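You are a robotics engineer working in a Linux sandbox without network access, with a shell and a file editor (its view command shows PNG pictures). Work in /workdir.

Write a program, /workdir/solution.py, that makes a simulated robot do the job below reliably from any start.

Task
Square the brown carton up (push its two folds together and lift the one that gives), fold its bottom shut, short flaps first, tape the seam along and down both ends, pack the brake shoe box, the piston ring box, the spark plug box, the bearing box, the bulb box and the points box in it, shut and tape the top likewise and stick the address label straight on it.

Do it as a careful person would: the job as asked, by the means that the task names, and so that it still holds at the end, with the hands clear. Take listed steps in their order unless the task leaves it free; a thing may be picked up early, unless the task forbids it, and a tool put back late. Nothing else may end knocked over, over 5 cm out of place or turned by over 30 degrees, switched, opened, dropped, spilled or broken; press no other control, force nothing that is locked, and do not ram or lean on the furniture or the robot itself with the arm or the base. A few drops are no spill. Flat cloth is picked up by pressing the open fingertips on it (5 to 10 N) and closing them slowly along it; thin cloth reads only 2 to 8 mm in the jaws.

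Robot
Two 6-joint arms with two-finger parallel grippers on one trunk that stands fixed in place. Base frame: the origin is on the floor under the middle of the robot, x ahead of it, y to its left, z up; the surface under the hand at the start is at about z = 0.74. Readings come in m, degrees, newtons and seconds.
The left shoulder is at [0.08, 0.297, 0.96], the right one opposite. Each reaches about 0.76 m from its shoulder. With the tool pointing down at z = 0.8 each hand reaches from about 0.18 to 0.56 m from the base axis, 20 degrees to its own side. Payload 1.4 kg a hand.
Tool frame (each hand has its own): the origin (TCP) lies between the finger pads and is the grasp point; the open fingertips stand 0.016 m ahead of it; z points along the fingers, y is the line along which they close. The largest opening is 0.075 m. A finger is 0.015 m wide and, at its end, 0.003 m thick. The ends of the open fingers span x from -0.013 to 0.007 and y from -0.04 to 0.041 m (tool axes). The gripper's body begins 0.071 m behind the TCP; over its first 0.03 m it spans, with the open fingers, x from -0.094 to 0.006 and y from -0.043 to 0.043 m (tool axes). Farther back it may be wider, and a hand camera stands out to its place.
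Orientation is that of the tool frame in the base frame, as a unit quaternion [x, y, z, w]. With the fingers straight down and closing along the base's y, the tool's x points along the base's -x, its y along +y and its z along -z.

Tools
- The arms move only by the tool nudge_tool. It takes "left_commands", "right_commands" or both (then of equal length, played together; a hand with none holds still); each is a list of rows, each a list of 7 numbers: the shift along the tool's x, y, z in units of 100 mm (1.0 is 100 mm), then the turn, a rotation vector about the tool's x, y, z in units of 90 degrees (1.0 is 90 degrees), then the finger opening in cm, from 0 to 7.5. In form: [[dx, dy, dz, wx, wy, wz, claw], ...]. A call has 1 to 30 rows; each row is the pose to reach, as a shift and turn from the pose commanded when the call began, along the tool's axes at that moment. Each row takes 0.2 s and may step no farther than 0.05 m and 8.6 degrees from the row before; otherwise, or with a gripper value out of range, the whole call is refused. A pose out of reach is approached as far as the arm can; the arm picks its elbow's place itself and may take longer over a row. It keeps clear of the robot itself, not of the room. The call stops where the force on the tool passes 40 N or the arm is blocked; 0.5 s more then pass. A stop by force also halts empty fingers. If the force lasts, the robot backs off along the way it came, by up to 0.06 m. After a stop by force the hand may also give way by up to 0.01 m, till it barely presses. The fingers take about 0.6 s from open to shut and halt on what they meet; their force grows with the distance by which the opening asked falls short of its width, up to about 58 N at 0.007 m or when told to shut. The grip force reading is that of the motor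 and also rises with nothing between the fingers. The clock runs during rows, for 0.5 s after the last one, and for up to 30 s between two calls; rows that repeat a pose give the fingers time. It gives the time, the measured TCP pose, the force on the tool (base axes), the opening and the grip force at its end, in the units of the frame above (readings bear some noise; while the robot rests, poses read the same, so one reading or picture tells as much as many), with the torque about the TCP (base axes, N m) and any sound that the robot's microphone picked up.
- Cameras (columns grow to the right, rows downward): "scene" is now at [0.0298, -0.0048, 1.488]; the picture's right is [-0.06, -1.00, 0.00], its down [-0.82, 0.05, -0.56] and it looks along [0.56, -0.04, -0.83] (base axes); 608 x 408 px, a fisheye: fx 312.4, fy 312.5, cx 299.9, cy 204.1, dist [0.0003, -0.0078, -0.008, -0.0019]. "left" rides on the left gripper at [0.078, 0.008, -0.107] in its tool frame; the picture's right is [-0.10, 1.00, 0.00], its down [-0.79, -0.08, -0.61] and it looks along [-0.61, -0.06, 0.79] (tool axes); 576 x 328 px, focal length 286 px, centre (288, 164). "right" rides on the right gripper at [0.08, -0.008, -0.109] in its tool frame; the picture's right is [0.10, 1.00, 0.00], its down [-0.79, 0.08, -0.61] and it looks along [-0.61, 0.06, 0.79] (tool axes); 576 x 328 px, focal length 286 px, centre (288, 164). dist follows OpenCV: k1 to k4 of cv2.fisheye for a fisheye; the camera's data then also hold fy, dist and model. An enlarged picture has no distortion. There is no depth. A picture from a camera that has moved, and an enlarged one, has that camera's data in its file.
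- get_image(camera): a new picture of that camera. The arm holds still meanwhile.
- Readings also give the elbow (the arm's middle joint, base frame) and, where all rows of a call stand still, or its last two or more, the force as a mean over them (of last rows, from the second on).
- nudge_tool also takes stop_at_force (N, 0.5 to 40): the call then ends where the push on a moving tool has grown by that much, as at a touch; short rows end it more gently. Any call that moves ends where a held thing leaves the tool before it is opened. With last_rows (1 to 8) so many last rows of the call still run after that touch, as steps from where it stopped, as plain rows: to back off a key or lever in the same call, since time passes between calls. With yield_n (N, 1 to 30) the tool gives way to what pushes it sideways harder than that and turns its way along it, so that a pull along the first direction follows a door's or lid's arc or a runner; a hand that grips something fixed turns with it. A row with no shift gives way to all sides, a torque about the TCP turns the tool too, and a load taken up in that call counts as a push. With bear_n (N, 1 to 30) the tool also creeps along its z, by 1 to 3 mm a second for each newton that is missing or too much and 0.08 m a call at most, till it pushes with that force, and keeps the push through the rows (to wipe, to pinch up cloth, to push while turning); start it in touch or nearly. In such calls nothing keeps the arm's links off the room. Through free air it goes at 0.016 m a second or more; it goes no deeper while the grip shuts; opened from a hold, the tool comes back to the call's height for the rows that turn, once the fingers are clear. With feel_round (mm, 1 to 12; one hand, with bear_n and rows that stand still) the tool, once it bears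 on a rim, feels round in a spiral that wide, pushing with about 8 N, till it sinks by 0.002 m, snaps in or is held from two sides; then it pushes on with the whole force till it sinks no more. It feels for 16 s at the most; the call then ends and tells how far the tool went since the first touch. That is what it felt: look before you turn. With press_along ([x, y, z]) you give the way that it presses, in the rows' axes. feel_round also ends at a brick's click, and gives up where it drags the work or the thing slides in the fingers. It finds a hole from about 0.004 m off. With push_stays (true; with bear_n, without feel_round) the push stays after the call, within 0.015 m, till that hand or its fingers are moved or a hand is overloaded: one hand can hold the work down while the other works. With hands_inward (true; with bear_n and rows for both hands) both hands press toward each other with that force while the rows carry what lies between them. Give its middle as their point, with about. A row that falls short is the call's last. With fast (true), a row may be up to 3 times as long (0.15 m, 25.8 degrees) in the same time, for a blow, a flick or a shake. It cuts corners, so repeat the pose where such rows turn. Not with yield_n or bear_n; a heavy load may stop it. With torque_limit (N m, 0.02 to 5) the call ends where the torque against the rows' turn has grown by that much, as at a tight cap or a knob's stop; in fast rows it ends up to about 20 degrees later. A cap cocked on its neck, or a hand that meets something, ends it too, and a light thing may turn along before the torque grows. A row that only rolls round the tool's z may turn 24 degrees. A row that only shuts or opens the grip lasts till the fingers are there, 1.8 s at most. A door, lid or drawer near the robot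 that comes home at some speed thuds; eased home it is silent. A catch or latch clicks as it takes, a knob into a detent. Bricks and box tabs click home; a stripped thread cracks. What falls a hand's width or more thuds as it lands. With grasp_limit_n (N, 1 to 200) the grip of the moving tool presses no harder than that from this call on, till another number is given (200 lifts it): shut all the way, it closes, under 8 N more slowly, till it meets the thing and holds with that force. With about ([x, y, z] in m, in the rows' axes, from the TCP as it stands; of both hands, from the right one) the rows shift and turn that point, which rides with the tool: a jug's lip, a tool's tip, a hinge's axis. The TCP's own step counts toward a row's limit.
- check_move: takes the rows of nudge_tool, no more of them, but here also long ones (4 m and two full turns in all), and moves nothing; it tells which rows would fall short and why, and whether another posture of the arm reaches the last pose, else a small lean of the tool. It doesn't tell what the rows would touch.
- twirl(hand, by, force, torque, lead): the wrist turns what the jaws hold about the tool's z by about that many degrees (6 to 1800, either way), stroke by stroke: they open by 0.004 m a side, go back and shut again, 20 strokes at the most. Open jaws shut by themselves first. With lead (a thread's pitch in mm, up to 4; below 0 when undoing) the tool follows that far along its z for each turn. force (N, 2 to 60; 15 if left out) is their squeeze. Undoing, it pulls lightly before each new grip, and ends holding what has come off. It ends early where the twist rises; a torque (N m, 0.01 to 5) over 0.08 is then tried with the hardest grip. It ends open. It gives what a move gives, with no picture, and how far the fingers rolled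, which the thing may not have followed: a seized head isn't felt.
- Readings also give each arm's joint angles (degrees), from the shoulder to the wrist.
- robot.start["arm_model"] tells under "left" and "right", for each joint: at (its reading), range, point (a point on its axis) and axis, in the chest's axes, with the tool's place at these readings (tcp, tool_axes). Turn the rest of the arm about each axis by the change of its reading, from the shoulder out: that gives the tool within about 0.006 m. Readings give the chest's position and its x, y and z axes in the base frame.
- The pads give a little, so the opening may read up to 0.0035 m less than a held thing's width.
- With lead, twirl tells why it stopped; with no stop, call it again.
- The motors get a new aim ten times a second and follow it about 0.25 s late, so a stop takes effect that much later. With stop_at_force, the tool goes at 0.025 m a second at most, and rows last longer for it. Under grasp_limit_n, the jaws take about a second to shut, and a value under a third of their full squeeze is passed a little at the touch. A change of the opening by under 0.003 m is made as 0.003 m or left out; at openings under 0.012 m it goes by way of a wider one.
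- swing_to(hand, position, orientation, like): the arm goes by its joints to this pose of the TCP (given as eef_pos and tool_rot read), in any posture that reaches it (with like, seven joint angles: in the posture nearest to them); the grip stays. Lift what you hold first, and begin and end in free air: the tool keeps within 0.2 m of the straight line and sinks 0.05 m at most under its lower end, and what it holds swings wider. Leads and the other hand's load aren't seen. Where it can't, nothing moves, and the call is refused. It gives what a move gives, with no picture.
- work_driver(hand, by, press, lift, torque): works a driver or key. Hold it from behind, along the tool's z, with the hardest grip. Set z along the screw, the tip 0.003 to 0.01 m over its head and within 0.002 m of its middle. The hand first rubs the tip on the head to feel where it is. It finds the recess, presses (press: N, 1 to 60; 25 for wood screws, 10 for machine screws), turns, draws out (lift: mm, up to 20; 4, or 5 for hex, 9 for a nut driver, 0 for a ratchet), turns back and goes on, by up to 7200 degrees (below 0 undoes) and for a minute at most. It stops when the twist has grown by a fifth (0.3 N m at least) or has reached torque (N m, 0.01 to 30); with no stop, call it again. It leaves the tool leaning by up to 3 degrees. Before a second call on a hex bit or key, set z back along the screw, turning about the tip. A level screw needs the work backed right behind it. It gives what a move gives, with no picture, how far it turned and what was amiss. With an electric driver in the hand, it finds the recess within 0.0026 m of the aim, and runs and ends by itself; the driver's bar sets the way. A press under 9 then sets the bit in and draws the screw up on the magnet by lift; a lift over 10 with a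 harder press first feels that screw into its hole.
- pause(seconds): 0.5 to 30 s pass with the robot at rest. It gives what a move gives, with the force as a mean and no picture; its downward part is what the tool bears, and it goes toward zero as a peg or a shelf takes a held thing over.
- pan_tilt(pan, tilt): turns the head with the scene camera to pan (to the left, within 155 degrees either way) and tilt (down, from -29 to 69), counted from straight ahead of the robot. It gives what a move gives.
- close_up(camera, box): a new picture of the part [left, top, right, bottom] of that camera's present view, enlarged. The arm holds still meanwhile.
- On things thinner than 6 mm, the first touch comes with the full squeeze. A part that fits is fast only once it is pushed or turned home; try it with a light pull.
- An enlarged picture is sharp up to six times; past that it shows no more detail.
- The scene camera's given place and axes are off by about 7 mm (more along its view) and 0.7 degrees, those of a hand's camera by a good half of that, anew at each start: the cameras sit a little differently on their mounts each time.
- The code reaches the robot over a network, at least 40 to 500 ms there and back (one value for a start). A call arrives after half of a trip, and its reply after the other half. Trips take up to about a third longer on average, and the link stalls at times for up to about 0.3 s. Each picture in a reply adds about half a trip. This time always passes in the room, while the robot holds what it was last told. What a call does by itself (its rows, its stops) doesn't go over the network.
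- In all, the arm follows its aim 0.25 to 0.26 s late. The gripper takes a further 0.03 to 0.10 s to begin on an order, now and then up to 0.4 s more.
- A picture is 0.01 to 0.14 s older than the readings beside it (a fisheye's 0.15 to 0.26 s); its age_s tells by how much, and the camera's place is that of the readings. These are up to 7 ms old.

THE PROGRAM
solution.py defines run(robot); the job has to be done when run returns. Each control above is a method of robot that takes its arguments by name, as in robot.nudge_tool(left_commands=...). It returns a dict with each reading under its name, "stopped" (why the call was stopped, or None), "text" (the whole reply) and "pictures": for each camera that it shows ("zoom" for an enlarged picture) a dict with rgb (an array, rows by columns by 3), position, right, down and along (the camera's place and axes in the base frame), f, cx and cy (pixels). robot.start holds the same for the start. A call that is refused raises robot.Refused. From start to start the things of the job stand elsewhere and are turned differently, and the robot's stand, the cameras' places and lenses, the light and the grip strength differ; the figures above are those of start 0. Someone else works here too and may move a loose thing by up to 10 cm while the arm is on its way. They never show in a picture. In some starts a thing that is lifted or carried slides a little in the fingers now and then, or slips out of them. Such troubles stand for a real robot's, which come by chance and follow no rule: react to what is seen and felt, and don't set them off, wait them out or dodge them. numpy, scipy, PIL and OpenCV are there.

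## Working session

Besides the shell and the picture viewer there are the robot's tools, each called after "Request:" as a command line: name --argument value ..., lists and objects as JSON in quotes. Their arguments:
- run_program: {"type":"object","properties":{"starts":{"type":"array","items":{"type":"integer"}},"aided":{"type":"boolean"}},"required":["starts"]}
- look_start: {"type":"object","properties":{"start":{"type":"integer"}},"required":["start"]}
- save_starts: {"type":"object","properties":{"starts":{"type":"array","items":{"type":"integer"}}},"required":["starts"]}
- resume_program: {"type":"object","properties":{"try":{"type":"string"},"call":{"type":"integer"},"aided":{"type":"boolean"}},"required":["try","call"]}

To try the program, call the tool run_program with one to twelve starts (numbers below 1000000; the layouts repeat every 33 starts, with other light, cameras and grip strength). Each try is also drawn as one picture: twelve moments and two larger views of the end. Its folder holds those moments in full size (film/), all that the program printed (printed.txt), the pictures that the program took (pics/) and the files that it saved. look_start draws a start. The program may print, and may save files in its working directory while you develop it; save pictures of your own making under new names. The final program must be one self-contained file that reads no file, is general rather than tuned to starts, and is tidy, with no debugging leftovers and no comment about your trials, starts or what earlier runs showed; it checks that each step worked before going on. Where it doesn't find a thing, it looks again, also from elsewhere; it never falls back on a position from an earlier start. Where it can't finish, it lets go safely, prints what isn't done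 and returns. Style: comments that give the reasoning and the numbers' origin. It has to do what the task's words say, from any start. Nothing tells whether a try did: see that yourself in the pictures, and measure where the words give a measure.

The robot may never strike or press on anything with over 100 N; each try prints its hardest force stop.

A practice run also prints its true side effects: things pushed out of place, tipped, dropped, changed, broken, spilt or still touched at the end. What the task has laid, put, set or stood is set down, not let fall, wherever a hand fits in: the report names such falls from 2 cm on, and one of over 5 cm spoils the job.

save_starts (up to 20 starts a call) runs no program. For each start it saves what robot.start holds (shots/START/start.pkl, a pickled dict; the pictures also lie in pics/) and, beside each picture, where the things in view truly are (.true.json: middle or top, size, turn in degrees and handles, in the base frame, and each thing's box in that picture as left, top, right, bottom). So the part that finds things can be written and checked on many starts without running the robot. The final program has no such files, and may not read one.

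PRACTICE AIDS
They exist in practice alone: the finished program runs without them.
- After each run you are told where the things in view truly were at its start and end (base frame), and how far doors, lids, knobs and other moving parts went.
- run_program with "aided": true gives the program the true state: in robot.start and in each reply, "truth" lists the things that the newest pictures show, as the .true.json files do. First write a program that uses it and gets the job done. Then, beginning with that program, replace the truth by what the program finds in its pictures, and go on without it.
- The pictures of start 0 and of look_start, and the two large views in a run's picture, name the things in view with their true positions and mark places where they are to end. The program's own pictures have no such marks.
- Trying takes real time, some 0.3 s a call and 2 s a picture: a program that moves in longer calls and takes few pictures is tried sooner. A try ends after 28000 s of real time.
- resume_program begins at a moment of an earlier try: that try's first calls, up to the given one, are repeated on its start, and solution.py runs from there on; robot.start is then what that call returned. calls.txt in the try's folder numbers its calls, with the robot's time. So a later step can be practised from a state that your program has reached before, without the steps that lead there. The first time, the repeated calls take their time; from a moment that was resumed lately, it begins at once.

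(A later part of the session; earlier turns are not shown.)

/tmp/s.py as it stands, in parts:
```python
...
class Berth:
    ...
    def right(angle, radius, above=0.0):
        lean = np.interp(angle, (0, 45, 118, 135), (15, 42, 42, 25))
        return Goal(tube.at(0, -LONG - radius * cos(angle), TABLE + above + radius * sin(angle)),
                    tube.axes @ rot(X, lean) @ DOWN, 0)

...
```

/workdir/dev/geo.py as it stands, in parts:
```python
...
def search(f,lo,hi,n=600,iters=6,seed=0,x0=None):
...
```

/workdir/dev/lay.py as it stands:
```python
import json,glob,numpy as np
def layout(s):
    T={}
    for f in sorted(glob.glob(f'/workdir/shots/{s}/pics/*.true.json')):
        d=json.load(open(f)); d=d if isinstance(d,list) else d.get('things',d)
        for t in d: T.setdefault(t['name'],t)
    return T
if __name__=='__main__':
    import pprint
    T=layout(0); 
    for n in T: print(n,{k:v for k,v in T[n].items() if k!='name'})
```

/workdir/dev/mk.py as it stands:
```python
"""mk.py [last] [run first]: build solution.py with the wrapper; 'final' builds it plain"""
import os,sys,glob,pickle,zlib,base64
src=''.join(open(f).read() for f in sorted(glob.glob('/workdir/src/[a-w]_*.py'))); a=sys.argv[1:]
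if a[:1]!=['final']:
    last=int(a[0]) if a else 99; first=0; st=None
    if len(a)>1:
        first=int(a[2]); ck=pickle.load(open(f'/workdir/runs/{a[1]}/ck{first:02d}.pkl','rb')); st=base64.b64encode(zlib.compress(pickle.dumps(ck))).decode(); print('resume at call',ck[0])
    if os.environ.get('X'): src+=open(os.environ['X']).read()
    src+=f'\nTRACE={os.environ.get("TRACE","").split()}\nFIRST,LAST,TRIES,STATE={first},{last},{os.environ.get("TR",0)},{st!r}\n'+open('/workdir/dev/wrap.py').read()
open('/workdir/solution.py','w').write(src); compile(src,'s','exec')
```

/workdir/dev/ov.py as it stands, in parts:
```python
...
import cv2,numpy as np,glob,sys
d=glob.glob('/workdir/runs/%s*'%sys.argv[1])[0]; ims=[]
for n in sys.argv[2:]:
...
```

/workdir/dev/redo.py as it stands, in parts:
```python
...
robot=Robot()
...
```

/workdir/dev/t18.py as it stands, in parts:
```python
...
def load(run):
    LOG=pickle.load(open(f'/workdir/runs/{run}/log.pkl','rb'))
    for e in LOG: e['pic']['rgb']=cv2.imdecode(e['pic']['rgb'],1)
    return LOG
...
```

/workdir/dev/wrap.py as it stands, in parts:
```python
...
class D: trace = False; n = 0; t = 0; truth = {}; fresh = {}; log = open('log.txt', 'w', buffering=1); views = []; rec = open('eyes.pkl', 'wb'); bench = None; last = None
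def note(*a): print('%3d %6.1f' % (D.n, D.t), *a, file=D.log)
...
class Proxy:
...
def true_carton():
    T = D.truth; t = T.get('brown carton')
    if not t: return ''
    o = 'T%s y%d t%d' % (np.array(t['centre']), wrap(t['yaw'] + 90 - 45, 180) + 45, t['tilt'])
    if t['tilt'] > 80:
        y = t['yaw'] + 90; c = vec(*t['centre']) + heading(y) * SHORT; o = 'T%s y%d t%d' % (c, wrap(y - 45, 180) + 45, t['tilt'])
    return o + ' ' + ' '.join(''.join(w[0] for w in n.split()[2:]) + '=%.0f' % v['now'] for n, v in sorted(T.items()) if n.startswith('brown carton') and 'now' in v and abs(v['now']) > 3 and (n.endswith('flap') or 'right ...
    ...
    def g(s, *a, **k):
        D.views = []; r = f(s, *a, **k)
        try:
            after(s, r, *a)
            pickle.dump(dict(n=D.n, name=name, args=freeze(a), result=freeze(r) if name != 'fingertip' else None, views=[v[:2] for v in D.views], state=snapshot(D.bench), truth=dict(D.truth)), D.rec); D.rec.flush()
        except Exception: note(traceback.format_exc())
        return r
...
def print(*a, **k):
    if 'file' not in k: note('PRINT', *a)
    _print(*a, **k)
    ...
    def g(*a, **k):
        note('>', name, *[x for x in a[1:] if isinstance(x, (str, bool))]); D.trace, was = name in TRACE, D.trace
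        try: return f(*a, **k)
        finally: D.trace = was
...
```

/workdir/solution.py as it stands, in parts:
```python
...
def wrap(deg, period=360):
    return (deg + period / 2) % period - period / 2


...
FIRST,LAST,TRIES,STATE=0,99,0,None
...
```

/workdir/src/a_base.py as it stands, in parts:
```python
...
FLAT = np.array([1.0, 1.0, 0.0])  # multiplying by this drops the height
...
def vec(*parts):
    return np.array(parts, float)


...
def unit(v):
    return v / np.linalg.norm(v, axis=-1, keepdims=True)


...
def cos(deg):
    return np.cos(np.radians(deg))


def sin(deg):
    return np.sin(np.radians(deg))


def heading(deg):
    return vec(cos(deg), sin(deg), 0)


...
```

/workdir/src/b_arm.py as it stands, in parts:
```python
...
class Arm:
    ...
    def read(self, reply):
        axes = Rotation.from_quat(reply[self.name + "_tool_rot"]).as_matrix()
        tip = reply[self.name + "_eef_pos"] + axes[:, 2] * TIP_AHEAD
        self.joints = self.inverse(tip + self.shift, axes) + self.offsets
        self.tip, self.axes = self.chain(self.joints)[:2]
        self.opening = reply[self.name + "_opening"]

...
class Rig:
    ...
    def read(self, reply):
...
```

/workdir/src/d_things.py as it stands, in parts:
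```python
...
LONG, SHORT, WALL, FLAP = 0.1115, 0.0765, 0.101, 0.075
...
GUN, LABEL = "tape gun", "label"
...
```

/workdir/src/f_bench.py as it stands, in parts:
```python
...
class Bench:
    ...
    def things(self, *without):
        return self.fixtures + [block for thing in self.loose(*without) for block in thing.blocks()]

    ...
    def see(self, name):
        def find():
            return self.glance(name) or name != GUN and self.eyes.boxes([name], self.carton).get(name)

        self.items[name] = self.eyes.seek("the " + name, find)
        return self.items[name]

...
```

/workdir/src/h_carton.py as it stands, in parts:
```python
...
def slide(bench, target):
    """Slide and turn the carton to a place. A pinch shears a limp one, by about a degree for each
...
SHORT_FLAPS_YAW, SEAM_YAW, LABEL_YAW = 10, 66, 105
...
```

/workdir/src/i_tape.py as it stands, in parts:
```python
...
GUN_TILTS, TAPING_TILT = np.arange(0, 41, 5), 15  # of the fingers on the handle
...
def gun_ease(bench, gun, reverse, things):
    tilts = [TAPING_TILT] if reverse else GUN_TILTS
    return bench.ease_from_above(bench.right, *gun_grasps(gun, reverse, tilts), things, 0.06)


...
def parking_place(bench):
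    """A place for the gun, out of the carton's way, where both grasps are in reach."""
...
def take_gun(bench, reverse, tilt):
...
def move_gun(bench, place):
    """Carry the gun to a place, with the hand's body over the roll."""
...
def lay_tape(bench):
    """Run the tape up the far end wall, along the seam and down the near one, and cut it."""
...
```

```bash
cd /workdir; for s in 086_start35 086_start38 086_start40 086_start45 084_start56; do echo "== $s"; awk '/===== (6|12) /{if(n)print out; n=1; out=$1" "$2": "} /===== (7|13) /{if(n)print out; n=0} n&&/heard/{match($0,/heard:[a-z, ]*/); s=substr($0,RSTART+6,RLENGTH-6); gsub(/rip/,"r",s); gsub(/[ ,]/,"",s); out=out" "$1":"s} n&&/PRINT/{out=out" FAIL"} END{if(n)print out}' runs/$s/log.txt | cut -c1-260; done; grep -h "TRUE" runs/086_start38/log.txt | cut -c1-400 | head
```

```text
== 086_start35
478 739.1:  550:r 552:r 558:snap FAIL
572 936.2:  606:r 611:snapr 616:r 617:r 621:snapr 628:r 629:r 631:r 637:snap FAIL
651 1093.7:  681:r 685:r 686:r 690:r 691:r 692:r 693:r 698:r 699:r 701:r 707:snap
== 086_start38
299 627.4:  344:r 354:r 357:r 358:r 363:r 364:r 365:r 367:r 379:snapr 381:r 382:r 388:snap FAIL
403 833.1:  433:r 437:r 439:r 442:r 445:r 446:rr 451:r 452:r 454:r 462:snapr 465:r 467:r 468:r 474:snap FAIL
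488 990.4:  528:r 537:snapr 540:r 541:r 546:rr 548:r 549:r 561:snapr 563:r 564:r 570:snap FAIL
585 1177.0:  622:r 630:r 631:r 634:r 635:r 640:r 641:r 642:r 643:r 645:r 654:r 656:r 657:r 663:snap
955 1962.9:  1001:r 1002:snapr 1010:r 1013:r 1014:r 1019:r 1020:r 1021:r 1022:r 1024:r 1025:r 1032:r 1034:r 1035:r 1037:r 1043:snap FAIL
1058 2172.0:  1090:r 1091:snaprr 1098:r 1101:r 1102:r 1107:r 1108:r 1109:r 1110:r 1111:r 1112:r 1121:r 1122:r 1124:r 1130:snap FAIL
1145 2335.7:  1172:r 1173:snapr 1180:snapr 1183:r 1184:r 1189:r 1190:r 1191:r 1192:r 1193:r 1202:r 1203:r 1205:rsnapr 1211:snap FAIL
1226 2492.6:  1264:r 1265:snapr 1273:r 1276:r 1277:r 1282:r 1283:r 1284:r 1287:r 1293:r 1295:r 1296:r 1298:r 1304:snap FAIL
== 086_start40
261 484.9:  311:r 318:r 321:r 322:rr 327:r 328:r 330:r 331:r 341:snapr 353:snap FAIL
369 679.8:  384:thudstoppedinrow FAIL
389 721.8:  FAIL
399 755.0:  FAIL
== 086_start45
336 756.4:  382:r 387:r 391:r 394:r 395:r 400:r 401:r 402:r 403:r 404:r 416:snapr 418:r 419:r 425:snap FAIL
439 982.2:  470:r 478:r 479:r 482:r 483:rr 488:r 490:r 491:r 492:r 500:r 503:r 505:r 506:r 512:snap
939 2016.4:  979:r 980:snapr 981:r 987:r 990:r 991:r 996:r 997:r 998:r 999:r 1000:r 1001:r 1012:r 1014:r 1015:r 1021:snap FAIL
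1037 2233.2:  1066:r 1067:snapr 1074:snapr 1077:r 1078:r 1083:r 1084:r 1085:r 1086:r 1088:r 1092:r 1095:r 1097:r 1098:r 1104:snap FAIL
1119 2409.7:  1154:r 1155:r 1160:r 1162:r 1165:r 1166:r 1171:r 1172:r 1173:r 1174:r 1176:rr 1185:r 1187:r 1188:r 1194:snap
== 084_start56
312 612.7:  361:r 362:r 368:r 371:r 372:r 377:r 378:r 379:r 380:r 381:r 382:r 389:r 391:r 392:r 398:snap
662 1312.1:  684:r 685:r 690:r 693:r 694:r 699:r 700:r 701:r 702:r 704:r 707:r 711:r 712:r 714:r 720:snap
1320 2680.4 TRUE address label [0.598, -0.497, 0.815] -92.0 0
1320 2680.4 TRUE bearing box [0.412, -0.012, 0.794] -17.0 3
1320 2680.4 TRUE brake shoe box [0.447, 0.003, 0.764] 70.0 6
1320 2680.4 TRUE brown carton [0.445, 0.092, 0.792] -19.0 90
1320 2680.4 TRUE brown carton back bottom flap [0.413, -0.019, 0.742] 90.0
1320 2680.4 TRUE brown carton back top flap [0.413, -0.019, 0.843] 90.2
1320 2680.4 TRUE brown carton back wall [0.401, -0.055, 0.792] 92.4
1320 2680.4 TRUE brown carton front bottom flap [0.432, 0.056, 0.742] 90.0
1320 2680.4 TRUE brown carton front top flap [0.432, 0.056, 0.843] 90.0
1320 2680.4 TRUE brown carton inside -19.0
```

```bash
cd /workdir; cat dev/wrap.py; T=1 W=330 dev/l 086_start38 997 1003
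```

```text
# ================================================================ development wrapper
import pickle, base64, zlib, time, traceback
np.set_printoptions(precision=3, suppress=True, linewidth=220)
class D: trace = False; n = 0; t = 0; truth = {}; fresh = {}; log = open('log.txt', 'w', buffering=1); views = []; rec = open('eyes.pkl', 'wb'); bench = None; last = None
def note(*a): print('%3d %6.1f' % (D.n, D.t), *a, file=D.log)
def freeze(o):
    if isinstance(o, Arm) and freeze.deep: return ('@arm', o.name)
    if type(o).__name__ in ('Goal', 'Load', 'Block', 'Tube', 'Carton', 'Gun'): return ('@', type(o).__name__, freeze(vars(o)))
    if isinstance(o, dict): return {k: freeze(v) for k, v in o.items()}
    if isinstance(o, (list, tuple)): return [freeze(v) for v in o]
    return o
freeze.deep = True
def thaw(o):
    if isinstance(o, tuple) and o[0] == '@': return globals()[o[1]](**thaw(o[2]))
    if isinstance(o, dict): return {k: thaw(v) for k, v in o.items()}
    if isinstance(o, list): return [thaw(v) for v in o]
    return o
def parts_of(b): return {'bench': b, 'eyes': b.eyes, 'left': b.left, 'right': b.right}
def snapshot(b): return {k: freeze({n: v for n, v in vars(o).items() if n not in ('rig', 'eyes', 'left', 'right', 'arms', 'head')}) for k, o in parts_of(b).items()}
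class Proxy:
    def __init__(s, r): s.r = r; s.start = r.start; s.Refused = r.Refused
    def __getattr__(s, name):
        def call(**k):
            rep = getattr(s.r, name)(**k)
            if name == 'check_move': return rep
            D.n += 1; D.t = rep.get('t', D.t); D.last = rep
            D.fresh = {t['name']: t for t in rep.get('truth') or []}; D.truth.update(D.fresh)
            x = [l for l in rep['text'].split('\n') if l.startswith(('heard', 'stopped')) or 'reach' in l]
            if rep['stopped'] or x: note('   !', rep['stopped'] or '', *[l[:150] for l in x])
            return rep
        return call
def true_carton():
    T = D.truth; t = T.get('brown carton')
    if not t: return ''
    o = 'T%s y%d t%d' % (np.array(t['centre']), wrap(t['yaw'] + 90 - 45, 180) + 45, t['tilt'])
    if t['tilt'] > 80:
        y = t['yaw'] + 90; c = vec(*t['centre']) + heading(y) * SHORT; o = 'T%s y%d t%d' % (c, wrap(y - 45, 180) + 45, t['tilt'])
    return o + ' ' + ' '.join(''.join(w[0] for w in n.split()[2:]) + '=%.0f' % v['now'] for n, v in sorted(T.items()) if n.startswith('brown carton') and 'now' in v and abs(v['now']) > 3 and (n.endswith('flap') or 'right' in n))
def overlay(v, parts, name):
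    im = cv2.resize(v.picture['rgb'], v.shape[::-1], interpolation=cv2.INTER_AREA)[..., ::-1].copy()
    im[v.hidden] = im[v.hidden] // 2 + np.uint8([60, 0, 0])
    for p in parts: cv2.drawContours(im, cv2.findContours(v.draw([p]), 0, 1)[0], -1, (0, 255, 0))
    cv2.imwrite('o%03d_%s.jpg' % (D.n, name), im)
def watch(cls, name, after):
    f = getattr(cls, name)
    def g(s, *a, **k):
        D.views = []; r = f(s, *a, **k)
        try:
            after(s, r, *a)
            pickle.dump(dict(n=D.n, name=name, args=freeze(a), result=freeze(r) if name != 'fingertip' else None, views=[v[:2] for v in D.views], state=snapshot(D.bench), truth=dict(D.truth)), D.rec); D.rec.flush()
        except Exception: note(traceback.format_exc())
        return r
    setattr(cls, name, g)
_view = Eyes.view
def view(s, *a, **k):
    v = _view(s, *a, **k); D.views.append((int(v.picture['rgb'].sum()), np.packbits(v.hidden), v)); return v
Eyes.view = view
def a_carton(s, r, g, *a):
    note('carton', r and '%s %s' % (type(r).__name__, r.numbers().round(3)), true_carton()); overlay(D.views[-1][2], (r or g[0]).parts(), 'carton')
def err(r, n, turn=0, period=180):
    t = D.truth.get(n)
    if not r or not t: return r and (r.centre, round(yaw_of(r)))
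    c = r.origin if isinstance(r, Gun) else r.centre
    return '%s y%.0f err %s %.0f%s' % (c, yaw_of(r), ((c - t['centre']) * 1e3).round(), wrap(yaw_of(r) - t['yaw'] - turn, period), ' tilt %d' % t['tilt'] if t['tilt'] else '')
def a_box(s, r, n, g, c): note(n, err(r, n, 0, 90)); (r or overlay(D.views[-1][2], g.parts(), 'box'))
def a_gun(s, r, *a): note('gun', err(r, 'red tape gun', 0, 360)); overlay(D.views[-1][2], r.parts() if r else [], 'gun')
def a_label(s, r, *a): note('label', err(r, 'address label', 90)); overlay(D.views[-1][2], r.parts() if r else [], 'label')
def world(arm, g): return Gun(arm.tip + arm.axes @ g.origin, arm.axes @ g.axes)
def a_held(s, r, arm, h):
    t = D.fresh.get('red tape gun'); w = world(arm, r or h)
    note('held gun', bool(r), 'roller moved', ((w.at(Gun.ROLLER) - world(arm, h).at(Gun.ROLLER)) * 1e3).round(), t and ('origin err', ((w.origin - t['centre']) * 1e3).round(), 'handle err', ((w.at(vec(-.094, -.016, 0)) - t['handles'][0]) * 1e3).round()))
    overlay(D.views[-1][2], w.parts(), 'held')
watch(Eyes, 'carton', a_carton); watch(Eyes, 'box', a_box); watch(Eyes, 'gun', a_gun); watch(Eyes, 'label', a_label); watch(Eyes, 'held_gun', a_held)
watch(Eyes, 'fingertip', lambda s, r, arm: note('tip', arm.name, arm.tip, r and ((r[1] - r[0].project(arm.tip)) / r[0].scale(arm.tip) * 1e3).round(1)))
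_move = Rig.move
def move(s, paths, *a, **k):
    first = next(iter(paths.values()))
    if D.trace and isinstance(first, list):
        for i in range(len(first)): move(s, {arm: p[i] for arm, p in paths.items()}, *a, **{**k, 'hold': k.get('hold', 0) * (i == len(first) - 1)})
        return
    try: _move(s, paths, *a, **k)
    finally:
        note('    ', *['%s %s e%s r%.0f%s o%.1f' % (arm.name[0], arm.contact(), ((arm.contact() - arm.contact(arm.aim)) * 1e3).round().astype(int), norm(turn_between(arm.axes, arm.aim.axes)), ' F%.0f' % norm(arm.aim.push) if arm.aim.push.any() else '', arm.opening * 1e3) for arm in paths], '| ' + true_carton() if 'brown carton' in D.fresh else '')
        if D.trace:
            f = D.last; s.read(s.robot.get_image(camera='scene')); note('          ', true_carton(), 'f', *[f.get(a.name + '_wrist_force') for a in paths], *['%s=%s' % (n[13:15], v['centre']) for n, v in sorted(D.fresh.items()) if n.endswith(('left wall', 'right wall'))])
Rig.move = move
_print = print
def print(*a, **k):
    if 'file' not in k: note('PRINT', *a)
    _print(*a, **k)
def traced(name):
    f = globals()[name]
    def g(*a, **k):
        note('>', name, *[x for x in a[1:] if isinstance(x, (str, bool))]); D.trace, was = name in TRACE, D.trace
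        try: return f(*a, **k)
        finally: D.trace = was
    globals()[name] = g
for _n in 'calibrate shift_box carry_box turn_box take_box pack_box drag_flat fold_short_flaps lift_fold lay_label slide_stroke start_fold tumble break_long_flaps press_long_flaps take_gun move_gun lay_tape take_label'.split(): traced(_n)
if TRIES:
    _att=Bench.attempt
    Bench.attempt=lambda s,a,*x,**k:_att(s,a,*x,tries=TRIES)
def staged(k, what, step):
    def g(b):
        if k < FIRST: return
        pickle.dump((D.n, snapshot(b)), open('ck%02d.pkl' % k, 'ab'))
        if k >= LAST: raise SystemExit
        note('=====', k, what, 'real %.0f' % (time.time() - T0))
        if k == 1: note('mount', b.eyes.mount * [1e3, 1e3, 1e3, 1, 1, 1], [(a.offsets, a.shift * 1e3) for a in b.arms], b.eyes.edge, b.eyes.wall, b.spot, [(f.centre[:2], f.half[:2]) for f in b.fixtures[1:]])
        return globals().get(step.__name__, step)(b)
    return what, g
T0 = time.time(); STEPS = tuple(staged(k, *s) for k, s in enumerate(STEPS))
_init = Bench.__init__
def init(s, robot):
    _init(s, robot); D.bench = s
    if STATE:
        D.n, st = pickle.loads(zlib.decompress(base64.b64decode(STATE)))
        for k, o in parts_of(s).items(): vars(o).update(thaw(st[k]))
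        s.eyes.pan = None; s.eyes.turn(0)
Bench.__init__ = init
_run = run
def run(robot):
    try: _run(Proxy(robot))
    except SystemExit: pass
    finally:
        with suppress(Exception):
            for n, t in sorted(D.truth.items()): note('TRUE', n, *[t.get(k) for k in ('centre', 'yaw', 'tilt', 'now') if k in t])
        note('END real %.0f' % (time.time() - T0)); _print('calls', D.n, 't', D.t, 'real %.0f' % (time.time() - T0))
997 2062.1 l [0.351 0.052 0.85] e[-4 4 4] r1 F10 o74.2 | T[0.459 0.171 0.792] y70 t90 btf=90 ftf=82 ltf=90 rtf=89
998 2064.0 l [0.347 0.043 0.847] e[-8 -5 1] r3 F13 o35.6 | T[0.459 0.171 0.792] y70 t90 btf=90 ftf=90 ltf=90 rtf=89
999 2065.6 r [0.548 -0.029 0.784] e[-1 -6 -9] r1 o21.8 | T[0.459 0.171 0.792] y70 t90 btf=90 ftf=90 ltf=90 rtf=89
1000 2067.0 r [0.533 -0.02 0.788] e[-1 -2 -5] r1 o21.8 | T[0.459 0.171 0.792] y70 t90 btf=90 ftf=90 ltf=90 rtf=89
1001 2069.2 ! heard: rip
1001 2069.2 r [0.51 -0.012 0.789] e[-20 4 -4] r4 F5 o21.8 | T[0.459 0.171 0.792] y70 t90 btf=90 ftf=90 ltf=90 rtf=89
1002 2071.3 ! heard: snap, rip
1002 2071.3 r [0.512 -0.006 0.829] e[1 3 1] r1 F4 o21.8 | T[0.459 0.171 0.792] y70 t90 btf=90 ftf=90 ltf=90 rtf=89
1003 2072.3 r [0.512 -0.008 0.831] e[2 1 -1] r0 F3 o21.8 | T[0.459 0.171 0.792] y70 t90 btf=90 ftf=90 ltf=90 rtf=89
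```

```bash
cd /workdir; cat src/d_things.py | sed -n 1,172p | grep -v "^$" | sed -n 1,150p; W=200 T=1 dev/l 086_start38 985 997 | grep -v "^... ...... [lr] "
```

```text
# ----------------------------------------------------------------------------------------- things
# The carton, measured between its fold lines: half its length, half its width, its walls' height
# and its flaps' length. Its own x runs across it and its y along the seam.
LONG, SHORT, WALL, FLAP = 0.1115, 0.0765, 0.101, 0.075
CARD = 0.004  # thickness: by so much the short flaps are hinged below the long ones
FOLD = 2 * SHORT - CARD  # from crease to crease of a short wall
SIDES = np.array([X, Y, -X, -Y])  # far, left, near, right while the carton's yaw is 0
FAR_SIDE, LEFT_SIDE, NEAR_SIDE, RIGHT_SIDE = range(4)
BOXES = {  # colour; length, width and height
    "brake shoe box": ("blue", vec(0.11, 0.052, 0.036)),
    "bulb box": ("grey", vec(0.07, 0.04, 0.038)),
    "spark plug box": ("yellow", vec(0.09, 0.026, 0.026)),
    "points box": ("orange", vec(0.055, 0.038, 0.024)),
    "bearing box": ("green", vec(0.054, 0.054, 0.022)),
    "piston ring box": ("red", vec(0.056, 0.056, 0.018)),
}
GUN, LABEL = "tape gun", "label"
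LABEL_HALF, LABEL_HEIGHT = vec(0.057, 0.038, 0), 0.815  # its x points from the free end inwards
@dataclass
class Tube:
    """The carton lying on a long wall. At a rise of 0 degrees it is flat, at 90 it is square."""
    centre: np.ndarray  # of the wall that it lies on, at z = 0
    yaw: float
    rise: float
    taped: bool = False  # its far end is shut
    scales = (0.006, 0.006, 4, 8)
    @property
    def axes(self):
        return rot(Z, self.yaw)
    def at(self, across, along, z):
        return self.centre + self.axes @ vec(across, along, z)
    def numbers(self):
        return np.r_[self.centre[:2], self.yaw, self.rise]
    def having(self, p):
        return replace(self, centre=vec(p[0], p[1], 0), yaw=p[2], rise=np.clip(p[3], 0, 150))
    def parts(self):
        layers = ((0, TABLE), (-FOLD * cos(self.rise), TABLE + 2 * CARD + FOLD * sin(self.rise)))
        ends = (-WALL / 2 - FLAP, WALL / 2 + (CARD if self.taped else FLAP))
        return [self.centre + vec(*((x, y + shift, z) for x in ends for y in (-LONG, LONG)
                                    for shift, z in layers)) @ self.axes.T]
    def blocks(self):
        local = self.parts()[0] @ self.axes
        return [Block(self.axes @ local.mean(0), self.axes, np.ptp(local, axis=0) / 2)]
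@dataclass
class Carton:
    """The carton standing: inverted, on the edges of its top flaps, or upright on its bottom."""
    centre: np.ndarray  # at z = 0
    yaw: float
    inverted: bool
    flaps: np.ndarray = field(default_factory=lambda: np.zeros(4))  # by side: 0 open, 90 shut
    skew: float = 0.0  # degrees out of square
    taped: bool = False  # its upper end is shut for good
    scales = (0.006, 0.006, 4, 3, 20, 20, 20, 20)
    @property
    def axes(self):
        return rot(Z, self.yaw)
    @property
    def top(self):
        """The height of the long flaps' hinges."""
        return TABLE + WALL + (FLAP + 0.001 if self.inverted else 0.002)
    def at(self, across, along, above):
        return self.centre + self.axes @ vec(across, along, self.top + above)
    def numbers(self):
        return np.r_[self.centre[:2], self.yaw, self.skew, self.flaps]
    def having(self, p):
        return replace(self, centre=vec(p[0], p[1], 0), yaw=p[2], skew=p[3],
                       flaps=self.flaps if self.taped else np.clip(p[4:], -60, 90))
    def flap(self, side, angle):
        """The middle of a flap's hinge, and as axes its outer normal, hinge and way to its edge."""
        out = self.axes @ SIDES[side]
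        along = np.cross(Z, out)
        hinge = self.at(*SIDES[side, :2] * (SHORT, LONG), -CARD * (side % 2))
        return hinge, rot(along, -angle) @ np.column_stack([out, along, Z])
    def blocks(self):
        height = (self.top - TABLE) / 2
        blocks = [Block(self.at(0, 0, -height), self.axes, vec(SHORT, LONG, height))]
        for side, angle in enumerate(self.flaps):
            hinge, axes = self.flap(side, angle)
            half = vec(CARD / 4, (SHORT if side % 2 else LONG) - 0.002, FLAP / 2)
            blocks.append(Block(hinge + axes[:, 2] * FLAP / 2, axes, half))
        return blocks
    def parts(self):
        shear = np.outer(self.axes[:, 0], self.axes[:, 1]) * sin(self.skew)
        corners = [block.corners() for block in self.blocks()]
        return [points + (points - self.centre) @ shear for points in corners]
@dataclass
class Gun:
    """The tape gun. Its x runs from the handle to the roller and its z along the roll's axle."""
    origin: np.ndarray
    axes: np.ndarray
    HEIGHT = TABLE + 0.029  # of the origin while it lies on its side
    WEIGHT, CENTRE = 4.3, vec(0.04, 0, 0)  # from the joint torques while it is held
    ROLL, ROLL_RADIUS = vec(0.036, 0.01, 0), 0.055
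    ROLLER, ROLLER_RADIUS = vec(0.1415, -0.05, 0), 0.012
    HANDLE = 0.025  # its width
    GRIP = vec(-0.05, -0.016, 0)  # on the handle, as near the roll as the fingers can go
    SPHERES = vec(*[(x, -0.016, 0, 0.016) for x in np.linspace(-0.14, -0.04, 6)],
                  *[(*(vec(0.036, 0.01, 0) + 0.029 * heading(a)), 0.028) for a in range(0, 360, 45)],
                  *[(0.1415, -0.05, z, 0.012) for z in (-0.016, 0, 0.016)],
                  *[(0.11, -0.025, z, 0.017) for z in (-0.011, 0.011)])
    @property
    def centre(self):
        return self.at(self.CENTRE)
    def at(self, point):
        return self.origin + self.axes @ point
    def blocks(self):
        return [Block(self.at(centre), self.axes, vec(*half)) for centre, half in (
            ((-0.0875, -0.016, 0), (0.066, 0.0125, 0.012)), (self.ROLL, (0.05, 0.05, 0.027)),
            ((0.12, -0.035, 0), (0.033, 0.028, 0.027)))]
    def parts(self):
        """What shows red or orange: the handle and the roll."""
        rim = self.ROLL + self.ROLL_RADIUS * rot(Z, np.arange(0, 360, 15))[:, :, 0]
        roll = np.vstack([rim + 0.025 * Z, rim - 0.025 * Z])
        return [self.blocks()[0].corners(), self.origin + roll @ self.axes.T]
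    def points(self):
        return placed(self.SPHERES, self.origin, self.axes)
def lying(point, yaw, half):
    """A block that lies on the table."""
    return Block(vec(point[0], point[1], TABLE + half[2]), rot(Z, yaw), half)
def yaw_of(thing):
    return bearing(thing.axes[:, 0])
def shifted(before, now, distance=0.012, angle=6, period=180):
    """Whether a thing has left its place by more than two sightings of it differ."""
    return (norm((now.centre - before.centre)[:2]) > distance
            or abs(wrap(yaw_of(now) - yaw_of(before), period)) > angle)
def wall_at(y):
    return Block(vec(0.5, y - 0.2, 1), np.eye(3), vec(1, 0.2, 1))
def feeder_of(label):
    """The feeder under the label: 0.12 square, with the label's near end overhanging by 0.024."""
    return lying(label.centre + 0.026 * label.axes[:, 0], yaw_of(label), vec(0.059, 0.06, 0.0375))
987 2036.6 > lay_tape
988 2036.6 carton Carton [0.412 0.027 69.75 2.438 48.75 72.5 50. 72.5] T[0.459 0.171 0.792] y70 t90 btf=52 ftf=52 ltf=90 rtf=89
994 2051.7 held gun True roller moved [-15. 2. 5.] ('origin err', array([0., 4., -3.]), 'handle err', array([10., 5., -1.]))
996 2056.7 carton Carton [0.411 0.027 70. 3.562 48.75 72.5 50. 72.5] T[0.459 0.171 0.792] y70 t90 btf=52 ftf=52 ltf=90 rtf=89
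```

```bash
cd /workdir; cat > dev/tp.py <<'E'
"""tp.py RUN [k ...]: roller track (along, above, across in mm) in each lay_tape"""
import sys,re,glob,numpy as np
d=sorted(glob.glob('/workdir/runs/'+sys.argv[1]+'*'))[0]; ks=[int(x) for x in sys.argv[2:]]
k=-1;on=False;out=[]
for l in open(d+'/log.txt'):
    if '=====' in l: step=int(l.split()[3])
    if '> lay_tape' in l: k+=1;on=True;c=None;out.append([]);top=0.74+.101+(.076 if step==6 else .002);snd='';go=0
    elif on and ('PRINT' in l or '=====' in l): on=False
    if not on: continue
    m=re.search(r'carton Carton \[([^\]]*)\]',l)
    if m and c is None:
        v=[float(x) for x in m[1].split()];c=np.array([v[0],v[1],top]);a=np.radians(v[2]);R=np.array([[np.cos(a),-np.sin(a),0],[np.sin(a),np.cos(a),0],[0,0,1]]); out[-1].append('n%s step%d y%.0f sk%.0f'%(l.split()[0],step,v[2],v[3]))
    if 'held gun' in l: out[-1].append('held'+re.sub(r'array|\'|[a-z(),.]| +(?= )','',l.split('held gun')[1].strip()))
    if 'heard' in l: snd=''.join(w[0].upper() for w in l.split('heard:')[1].replace(',',' ').split())
    m=re.search(r' ([lr]) \[([^\]]*)\] e\[([^\]]*)\] r(\d+)( F\d+)?',l)
    if m and c is not None:
        p=(np.array([float(x) for x in m[2].split()])-c)@R*1e3; e=np.array([float(x) for x in m[3].split()])@R
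        if m[1]=='l': go=1; out[-1].append('L') if out[-1][-1]!='L' else 0
        elif go: out[-1].append('%.0f,%.0f%s%s'%(p[1],p[2],('x%.0f'%p[0]) if abs(p[0])>4 else '',snd)); snd=''
for i,o in enumerate(out):
    if not ks or i in ks: print(i,' '.join(o))
E
python dev/tp.py 086_start38; python dev/tp.py 084_start56
```

```text
0 n331 step6 y62 sk-2 heldT   [-18 5 10]   [-3 6 1]   [9 3 2] L -143,-59 -131,-54 -102,-54 -102,-20R -102,-13 -102,-9 -102,-5 -102,0 -102,6 -98,13 -98,14 -96,17 -73,23 -66,19R -66,18 -67,17 -46,17R -5,17R L 13,14R 30,12R 47,9R 64,7 76,4R 91,2 97,2 102,2 105,2 109,2 112,2 120,2 128,1 141,-9 144,-15x6 142,-20 136,-21SR 136,-26 137,-42R 137,-57R 144,-61 156,-65x-5 179,-54 200,-45 221,-37 242,-30S 262,-23 L 214,60
1 n417 step6 y62 sk-2 heldT   [-18 11 8]   [ 0 7 -2]   [13 3 -1] L -145,-55 -131,-54 -112,-55 -112,-23R -114,-13 -113,-9 -113,-3 -114,0R -111,5 -109,11R -106,14 -78,20 -72,17R -72,15 -72,15 -42,14R -4,14RR L 17,11R 30,8R 46,6 65,3x-4R 76,1 92,-2 96,-2 102,-2 104,-2 110,-2 117,-4 128,-16SR 129,-19x7 129,-23 123,-26R 123,-32 124,-46R 124,-59R 129,-63 145,-65x-5 166,-53 188,-45 209,-37 228,-30S 249,-24 L 215,62
2 n512 step6 y62 sk-2 heldT   [-13 8 8]   [-0 6 0]   [10 4 2] L -144,-51 -130,-50 -111,-51 -110,-22R -111,-13 -112,-6 -112,-4 -112,1 -108,9 -108,10 -106,13 -81,19 -73,17SR -73,16 -73,16 -44,15R -5,15R L 17,14RR 30,11 44,9R 62,7R 75,5 90,4 97,4 101,4 104,3 106,3 115,3 120,3 133,-12 135,-14x8 135,-21 128,-21SR 127,-24 128,-40R 127,-54R 134,-60 148,-66x-4 170,-55 193,-46 213,-37 234,-29S 252,-24 L 215,61
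3 n610 step6 y67 sk-2 heldT   [-14 3 8]   [-1 4 -0]   [10 4 2] L -147,-56 -130,-54 -120,-53 -120,-24R -121,-13 -121,-8 -121,-3 -121,2 -118,9 -116,11 -115,13 -101,19R -86,18R -86,17 -77,17 -40,16R -2,16R L 15,14R 31,12R 43,10R 60,7R 75,5x-5 92,4R 100,4 103,4 105,4 109,3 120,-5 124,-10 125,-14x7 124,-18 120,-18R 119,-24 119,-41R 120,-54R 125,-60 141,-66x-6 162,-54 182,-44 204,-38 225,-31S 244,-24 L 215,60 -198,-115x-476 -194,-121x-478 -193,-124x-478 -194,-124x-478 -198,-144x-474 -197,-146x-475 -194,-148x-476 -56,-100x-344
4 n988 step12 y70 sk2 heldT   [-15 2 5]   [ 0 4 -3]   [10 5 -1] L -147,-59x-5 -130,-55 -105,-54R -105,-14SR -106,-12 -106,-9 -106,-5 -107,-1 -100,10 -100,11 -76,16 -69,15R -70,13 -70,13 -45,13R -4,12R L 17,11R 30,9R 46,7R 61,5R 77,3 91,1R 97,2R 103,1 106,2 111,1 113,1 121,1 130,-1 138,-14x-4R 139,-18x8 133,-20R 132,-30R 133,-43 133,-58R 138,-62 154,-62x-5 177,-52 197,-44 219,-37 238,-29S 257,-23 L 215,59
5 n1072 step12 y70 sk3 heldT   [-19 8 2]   [-1 7 -5]   [12 6 -3] L -142,-57 -130,-54 -105,-52R -106,-14SRR -107,-11 -106,-9 -106,-5 -105,1 -100,8 -77,14 -71,13R -73,11 -72,11 -45,10R -6,10R L 18,8R 31,5R 44,2R 64,0R 77,-2R 91,-4R 97,-4 102,-4 107,-4 110,-4 114,-4 119,-4 133,-17 134,-24x6 130,-25R 129,-35R 129,-49 130,-64R 135,-64 150,-61x-6 171,-51 194,-42 215,-35 234,-30S 254,-24 L 214,59
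6 n1158 step12 y70 sk4 heldT   [-17 8 6]   [-0 6 -5]   [11 5 -3] L -148,-60x-5 -131,-57 -117,-52R -117,-21SR -119,-14 -118,-9 -118,-4 -118,0 -109,14 -82,16 -74,14SR -74,13 -74,13 -41,12R -3,11R L 15,9R 31,7R 46,4R 61,2R 77,-1x-4R 92,-2 97,-2 103,-2 106,-2 116,-5 122,-12 124,-17 127,-23x10 124,-26R 123,-34R 123,-48 124,-62RSR 129,-65 145,-57x-6 168,-50 187,-42 208,-36 228,-30S 249,-24 L 213,61x5
7 n1249 step12 y70 sk3 heldT   [-18 6 6]   [-3 7 -4]   [ 8 6 -1] L -142,-60 -128,-56 -114,-55R -115,-19SR -115,-13 -115,-8 -115,-4 -114,3 -109,8 -109,10 -84,16 -77,14R -78,13 -77,13 -42,12R -4,11R L 16,9R 31,7R 47,4R 63,3 76,0 89,-2R 97,-2 103,-2 106,-2 110,-2 120,-6 127,-17x-5R 128,-22x9 122,-22R 122,-33R 122,-48 122,-61R 129,-65 144,-59 166,-51 187,-43 206,-36 227,-30S 247,-24 L 214,60
0 n349 step6 y62 sk-3 heldT   [-12 6 -5]   [ 4 1 -8]   [ 9 0 -8] L -146,-56 -129,-54 -121,-53R -121,-24x-5R -123,-13 -118,-1 -118,0 -114,5 -88,7 -77,6R -77,5 -76,5 -40,5R -1,5R L 16,5R 32,4R 46,4R 64,4x-5R 75,4R 89,4R 95,5 99,5 102,5 119,-10 122,-13x8 121,-20 112,-20R 111,-24 111,-38R 112,-54R 117,-62 135,-65x-5 154,-55 176,-45 197,-37 218,-31S 240,-24 L 213,61 -113,-117x-489 -112,-121x-492 -112,-123x-491 -112,-146x-491 -112,-148x-490 -112,-152x-491 -38,-101x-316
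1 n674 step12 y67 sk2 heldT   [-18 2 -8]   [ 1 -1 -12]   [ 10 0 -11] L -148,-55 -131,-54 -115,-51R -116,-20R -117,-14 -116,-8 -109,2 -81,6 -72,4R -71,3 -71,3 -42,3R -3,3R L 15,1R 30,1R 46,0R 64,-1R 76,-1 90,-1R 96,0 98,0 105,0R 118,-11 121,-18x8 119,-21x5 115,-23R 114,-32R 114,-47 115,-60R 120,-65 136,-59x-5 159,-52 179,-44 199,-37 220,-29S 239,-24 L 214,60 -78,-44x-494 -77,-48x-496 -77,-72x-496 -79,-74x-495 -78,-78x-495 -20,-25x-318
```

```bash
cd /workdir; python - <<'E'
import pickle
f=open('runs/086_start38/eyes.pkl','rb');R=[]
try:
    while 1:R.append(pickle.load(f))
except EOFError:pass
r=[x for x in R if x['name']=='held_gun'][4]
for n,t in r['truth'].items():
    if 'gun' in n or 'tape' in n or n.endswith('wall') or n=='brown carton' or 'back top' in n: print({k:v for k,v in t.items() if k!='box'})
print(list(r['truth']))
E
ls runs/086_start38 | grep held; ls runs/086_start38/film
```

```text
{'name': 'red tape gun', 'centre': [0.626, -0.052, 0.959], 'size': [0.307, 0.125, 0.058], 'yaw': -42.0, 'tilt': 90, 'foot_top_z': [0.804, 1.114], 'handles': [[0.609, -0.046, 1.052]]}
{'name': 'brown carton back top flap', 'centre': [0.397, -0.019, 0.867], 'handles': [[0.405, 0.003, 0.885]], 'moves': 'turns', 'axis': [-0.94, 0.34, 0.0], 'pivot': [0.387, -0.047, 0.843], 'now': 51.5, 'shut_open': [90.0, 0.0]}
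{'name': 'brown carton back wall', 'centre': [0.387, -0.047, 0.792], 'moves': 'turns', 'axis': [0.0, 0.0, -1.0], 'pivot': [0.491, -0.083, 0.792], 'now': 92.4, 'shut_open': [90.0, 0.0]}
{'name': 'brown carton', 'centre': [0.433, 0.099, 0.792], 'size': [0.22, 0.101, 0.004], 'yaw': -20.0, 'tilt': 90, 'foot_top_z': [0.742, 0.843]}
{'name': 'brown carton left wall', 'centre': [0.305, 0.064, 0.792], 'moves': 'turns', 'axis': [0.0, 0.0, -1.0], 'pivot': [0.284, -0.009, 0.792], 'now': 87.6, 'shut_open': [90.0, 0.0]}
{'name': 'brown carton right wall', 'centre': [0.515, -0.012, 0.792], 'moves': 'turns', 'axis': [0.0, 0.0, -1.0], 'pivot': [0.536, 0.06, 0.792], 'now': 87.6, 'shut_open': [90.0, 0.0]}
['brake shoe box', 'brown carton inside', 'piston ring box', 'spark plug box', 'bearing box', 'bulb box', 'points box', 'address label', 'red tape gun', 'brown carton back top flap', 'steel plate', 'plate rest', 'brown carton back wall', 'label feeder', 'brown carton', 'brown carton left bottom flap', 'brown carton front bottom flap', 'brown carton left wall', 'brown carton back bottom flap', 'brown carton left top flap', 'brown carton front top flap', 'carton leaflet', 'clutch hub', 'spring plate', 'brown carton right wall', 'brown carton right top flap', 'brown carton right bottom flap']
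o1079_held.jpg
o1163_held.jpg
o1256_held.jpg
o334_held.jpg
o423_held.jpg
o517_held.jpg
o613_held.jpg
o994_held.jpg
00_0s.png
01_43s.png
02_137s.png
03_212s.png
04_437s.png
05_681s.png
06_937s.png
07_1161s.png
08_1585s.png
09_1948s.png
10_2520s.png
11_2680s.png
```

```bash
cd /workdir/dev; python - <<'E'
s=open('wrap.py').read()
s=s.replace("""            f = D.last; s.read(s.robot.get_image(camera='scene')); note('          ', true_carton(), 'f',""","""            f = D.last; s.read(s.robot.get_image(camera='scene')); note('          ', true_roller(s), true_carton(), 'f',""")
s=s.replace("def overlay(","""def true_roller(rig):
    T = D.truth; g = D.fresh.get('red tape gun')
    if not (g and rig.right.load and rig.right.load.name == GUN): return ''
    a, b = (vec(*T['brown carton %s wall' % n]['centre']) for n in ('left', 'right')); u = unit((a - b) * FLAT)
    if u[0] > 0: u = -u
    mid = (a + b) / 2 + Z * WALL / 2; c = vec(*g['centre']); v = vec(*g['handles'][0]) - c
    lean = np.degrees(np.arctan2(v @ u, v[2]) - np.arctan2(0.016, 0.094))
    along = (c - mid) @ u + 0.05 * cos(lean) - 0.1415 * sin(lean); up = (c - mid)[2] - 0.05 * sin(lean) - 0.1415 * cos(lean)
    if not hasattr(D, 'mid0') or D.mid0 is None: D.mid0 = mid
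    return 'ROLLER %.0f,%.0f/%.0f m%.0f' % (along * 1e3, up * 1e3, lean, (mid - D.mid0) @ u * 1e3)
def overlay(""")
s=s.replace("note('>', name,","D.mid0 = None; note('>', name,")
open('wrap.py','w').write(s)
s=open('tp.py').read()
s=s.replace("    m=re.search(r' ([lr]) ","""    m=re.search(r'ROLLER (\\S+) m(\\S+) .* f \\[([^\\]]*)\\]',l)
    if m and go and out[-1][-1]!='L':
        f=np.array([float(x) for x in m[3].replace(',',' ').split()])@R
        out[-1][-1]+='(%s m%s f%.0f,%.0f)'%(m[1],m[2],f[1],f[2])
    m=re.search(r' ([lr]) """)
open('tp.py','w').write(s)
E
cat > xt.py <<'E'

def tape(bench):
    slide(bench, replace(bench.carton, centre=bench.spot, yaw=SEAM_YAW))
    gun = bench.see(GUN)
    if not bench.gun_home or gun_ease(bench, gun, True, bench.things(gun))[0] < 0.3:
        move_gun(bench, parking_place(bench))
    take_gun(bench, True, TAPING_TILT)
    for k in range(2):
        try: lay_tape(bench)
        except Trouble as t: print(t)
    raise SystemExit
E
X=xt.py TRACE=lay_tape python mk.py 13 086_start38 12
```

```text
resume at call 955
```

Request:
resume_program --try "086_start38" --call 955 --aided true

```text
start 38: the program crashed; ended at 2053 s after 40 calls; force stops 0; side effects: pk gun is still touched; picture: runs/087_start38/film.png
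truly, at the start (base frame, m): brake shoe box middle [0.629, 0.398, 0.758], turned 78.0 degrees; brown carton inside top [0.438, 0.046, 0.818], turned -111.0 degrees; piston ring box middle [0.698, 0.112, 0.749], turned 132.0 degrees; spark plug box middle [0.458, 0.372, 0.753], turned 19.0 degrees; bearing box middle [0.36, 0.402, 0.751], turned -19.0 degrees; bulb box middle [0.34, 0.277, 0.759], turned -109.0 degrees; points box middle [0.635, 0.245, 0.752], turned 132.0 degrees; address label middle [0.598, -0.497, 0.815], turned -92.0 degrees; brown carton back bottom flap middle [0.343, -0.079, 0.751], turned to 0.0 degrees (shut 90.0, open 0.0); brown carton front bottom flap middle [0.397, 0.061, 0.742], turned to 0.0 degrees (shut 90.0, open 0.0); brown carton back wall middle [0.426, -0.11, 0.751], turned to 178.0 degrees (shut 90.0, open 0.0); brown carton left bottom flap middle [0.413, 0.093, 0.748], turned to 0.0 degrees (shut 90.0, open 0.0); brown carton left wall middle [0.492, 0.062, 0.748], turned to 2.0 degrees (shut 90.0, open 0.0); brown carton back top flap middle [0.509, -0.142, 0.751], turned to 0.0 degrees (shut 90.0, open 0.0); brown carton front top flap middle [0.562, -0.002, 0.742], turned to 0.0 degrees (shut 90.0, open 0.0); brown carton left top flap middle [0.571, 0.032, 0.748], turned to 0.0 degrees (shut 90.0, open 0.0)
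truly, at the end (base frame, m): brown carton middle [0.433, 0.099, 0.792], turned -20.0 degrees; brake shoe box middle [0.435, 0.01, 0.764], turned 69.0 degrees; brown carton inside top [0.407, 0.027, 0.748], turned -20.0 degrees; piston ring box middle [0.4, -0.003, 0.814], turned -111.0 degrees; spark plug box middle [0.476, -0.021, 0.76], turned 58.0 degrees; bearing box middle [0.4, -0.004, 0.794], turned -21.0 degrees; bulb box middle [0.38, 0.011, 0.765], turned -114.0 degrees; points box middle [0.329, 0.028, 0.759], turned -107.0 degrees; red tape gun middle [0.623, -0.055, 0.952], turned -118.0 degrees; brown carton right top flap middle [0.479, -0.001, 0.84], turned to 88.7 degrees (shut 90.0, open 0.0); brown carton back top flap middle [0.397, -0.019, 0.867], turned to 51.5 degrees (shut 90.0, open 0.0); brown carton front top flap middle [0.423, 0.071, 0.867], turned to 51.7 degrees (shut 90.0, open 0.0); brown carton right bottom flap middle [0.479, -0.001, 0.745], turned to 89.7 degrees (shut 90.0, open 0.0); brown carton back wall middle [0.387, -0.047, 0.792], turned to 92.4 degrees (shut 90.0, open 0.0); carton leaflet middle [0.869, -0.077, 0.873], turned -88.0 degrees; brown carton left top flap middle [0.341, 0.052, 0.839], turned to 90.3 degrees (shut 90.0, open 0.0)
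truly, parts that move: brown carton back bottom flap turns from 90 (shut) to 0 (open) degrees: 0 at the start, -0.1 to 90.3 on the way, 90 at the end; brown carton front bottom flap turns from 90 (shut) to 0 (open) degrees: 0 at the start, -0.5 to 90.4 on the way, 90 at the end; brown carton back wall turns from 90 (shut) to 0 (open) degrees: 178 at the start, 45 to 178 on the way, 92.4 at the end; brown carton left bottom flap turns from 90 (shut) to 0 (open) degrees: 0 at the start, 0 to 159.5 on the way, 89.7 at the end; brown carton left wall turns from 90 (shut) to 0 (open) degrees: 2 at the start, 2 to 135 on the way, 87.6 at the end; brown carton back top flap turns from 90 (shut) to 0 (open) degrees: 0 at the start, -1.2 to 90.3 on the way, 51.5 at the end; brown carton front top flap turns from 90 (shut) to 0 (open) degrees: 0 at the start, -2.2 to 90.3 on the way, 51.7 at the end; brown carton left top flap turns from 90 (shut) to 0 (open) degrees: 0 at the start, 0 to 152.4 on the way, 90.3 at the end
calls 995 t 2052.6 real 2550
Traceback (most recent call last):
  File "solution.py", line 2495, in run
    try: _run(Proxy(robot))
         ~~~~^^^^^^^^^^^^^^
  File "solution.py", line 2341, in run
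    bench.attempt(step)
    ~~~~~~~~~~~~~^^^^^^
  File "solution.py", line 1251, in attempt
    return action(self, *args)
  File "solution.py", line 2482, in g
    return globals().get(step.__name__, step)(b)
           ~~~~~~~~~~~~~~~~~~~~~~~~~~~~~~~~~~^^^
  File "solution.py", line 2356, in tape
    try: lay_tape(bench)
         ~~~~~~~~^^^^^^^
  File "solution.py", line 2468, in g
    try: return f(*a, **k)
                ~^^^^^^^^^
  File "solution.py", line 2149, in lay_tape
    rig.settle(right)
    ~~~~~~~~~~^^^^^^^
  File "solution.py", line 404, in settle
    self.move({arm: arm.aim for arm in arms}, hold=1)
    ~~~~~~~~~^^^^^^^^^^^^^^^^^^^^^^^^^^^^^^^^^^^^^^^^
  File "solution.py", line 2458, in move
    f = D.last; s.read(s.robot.get_image(camera='scene')); note('          ', true_roller(s), true_carton(), 'f', *[f.get(a.name + '_wrist_force') for a in paths], *['%s=%s' % (n[13:15], v['centre']) for n, v in sorted(D.fresh.items()) if n.endswith(('left wall', 'right wall'))])
                                                                              ~~~~~~~~~~~^^^
  File "solution.py", line 2405, in true_roller
    a, b = (vec(*T['brown carton %s wall' % n]['centre']) for n in ('left', 'right')); u = unit((a - b) * FLAT)
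    ^^^^
  File "solution.py", line 2405, in <genexpr>
    a, b = (vec(*T['brown carton %s wall' % n]['centre']) for n in ('left', 'right')); u = unit((a - b) * FLAT)
                 ~^^^^^^^^^^^^^^^^^^^^^^^^^^^^
KeyError: 'brown carton right wall'
```

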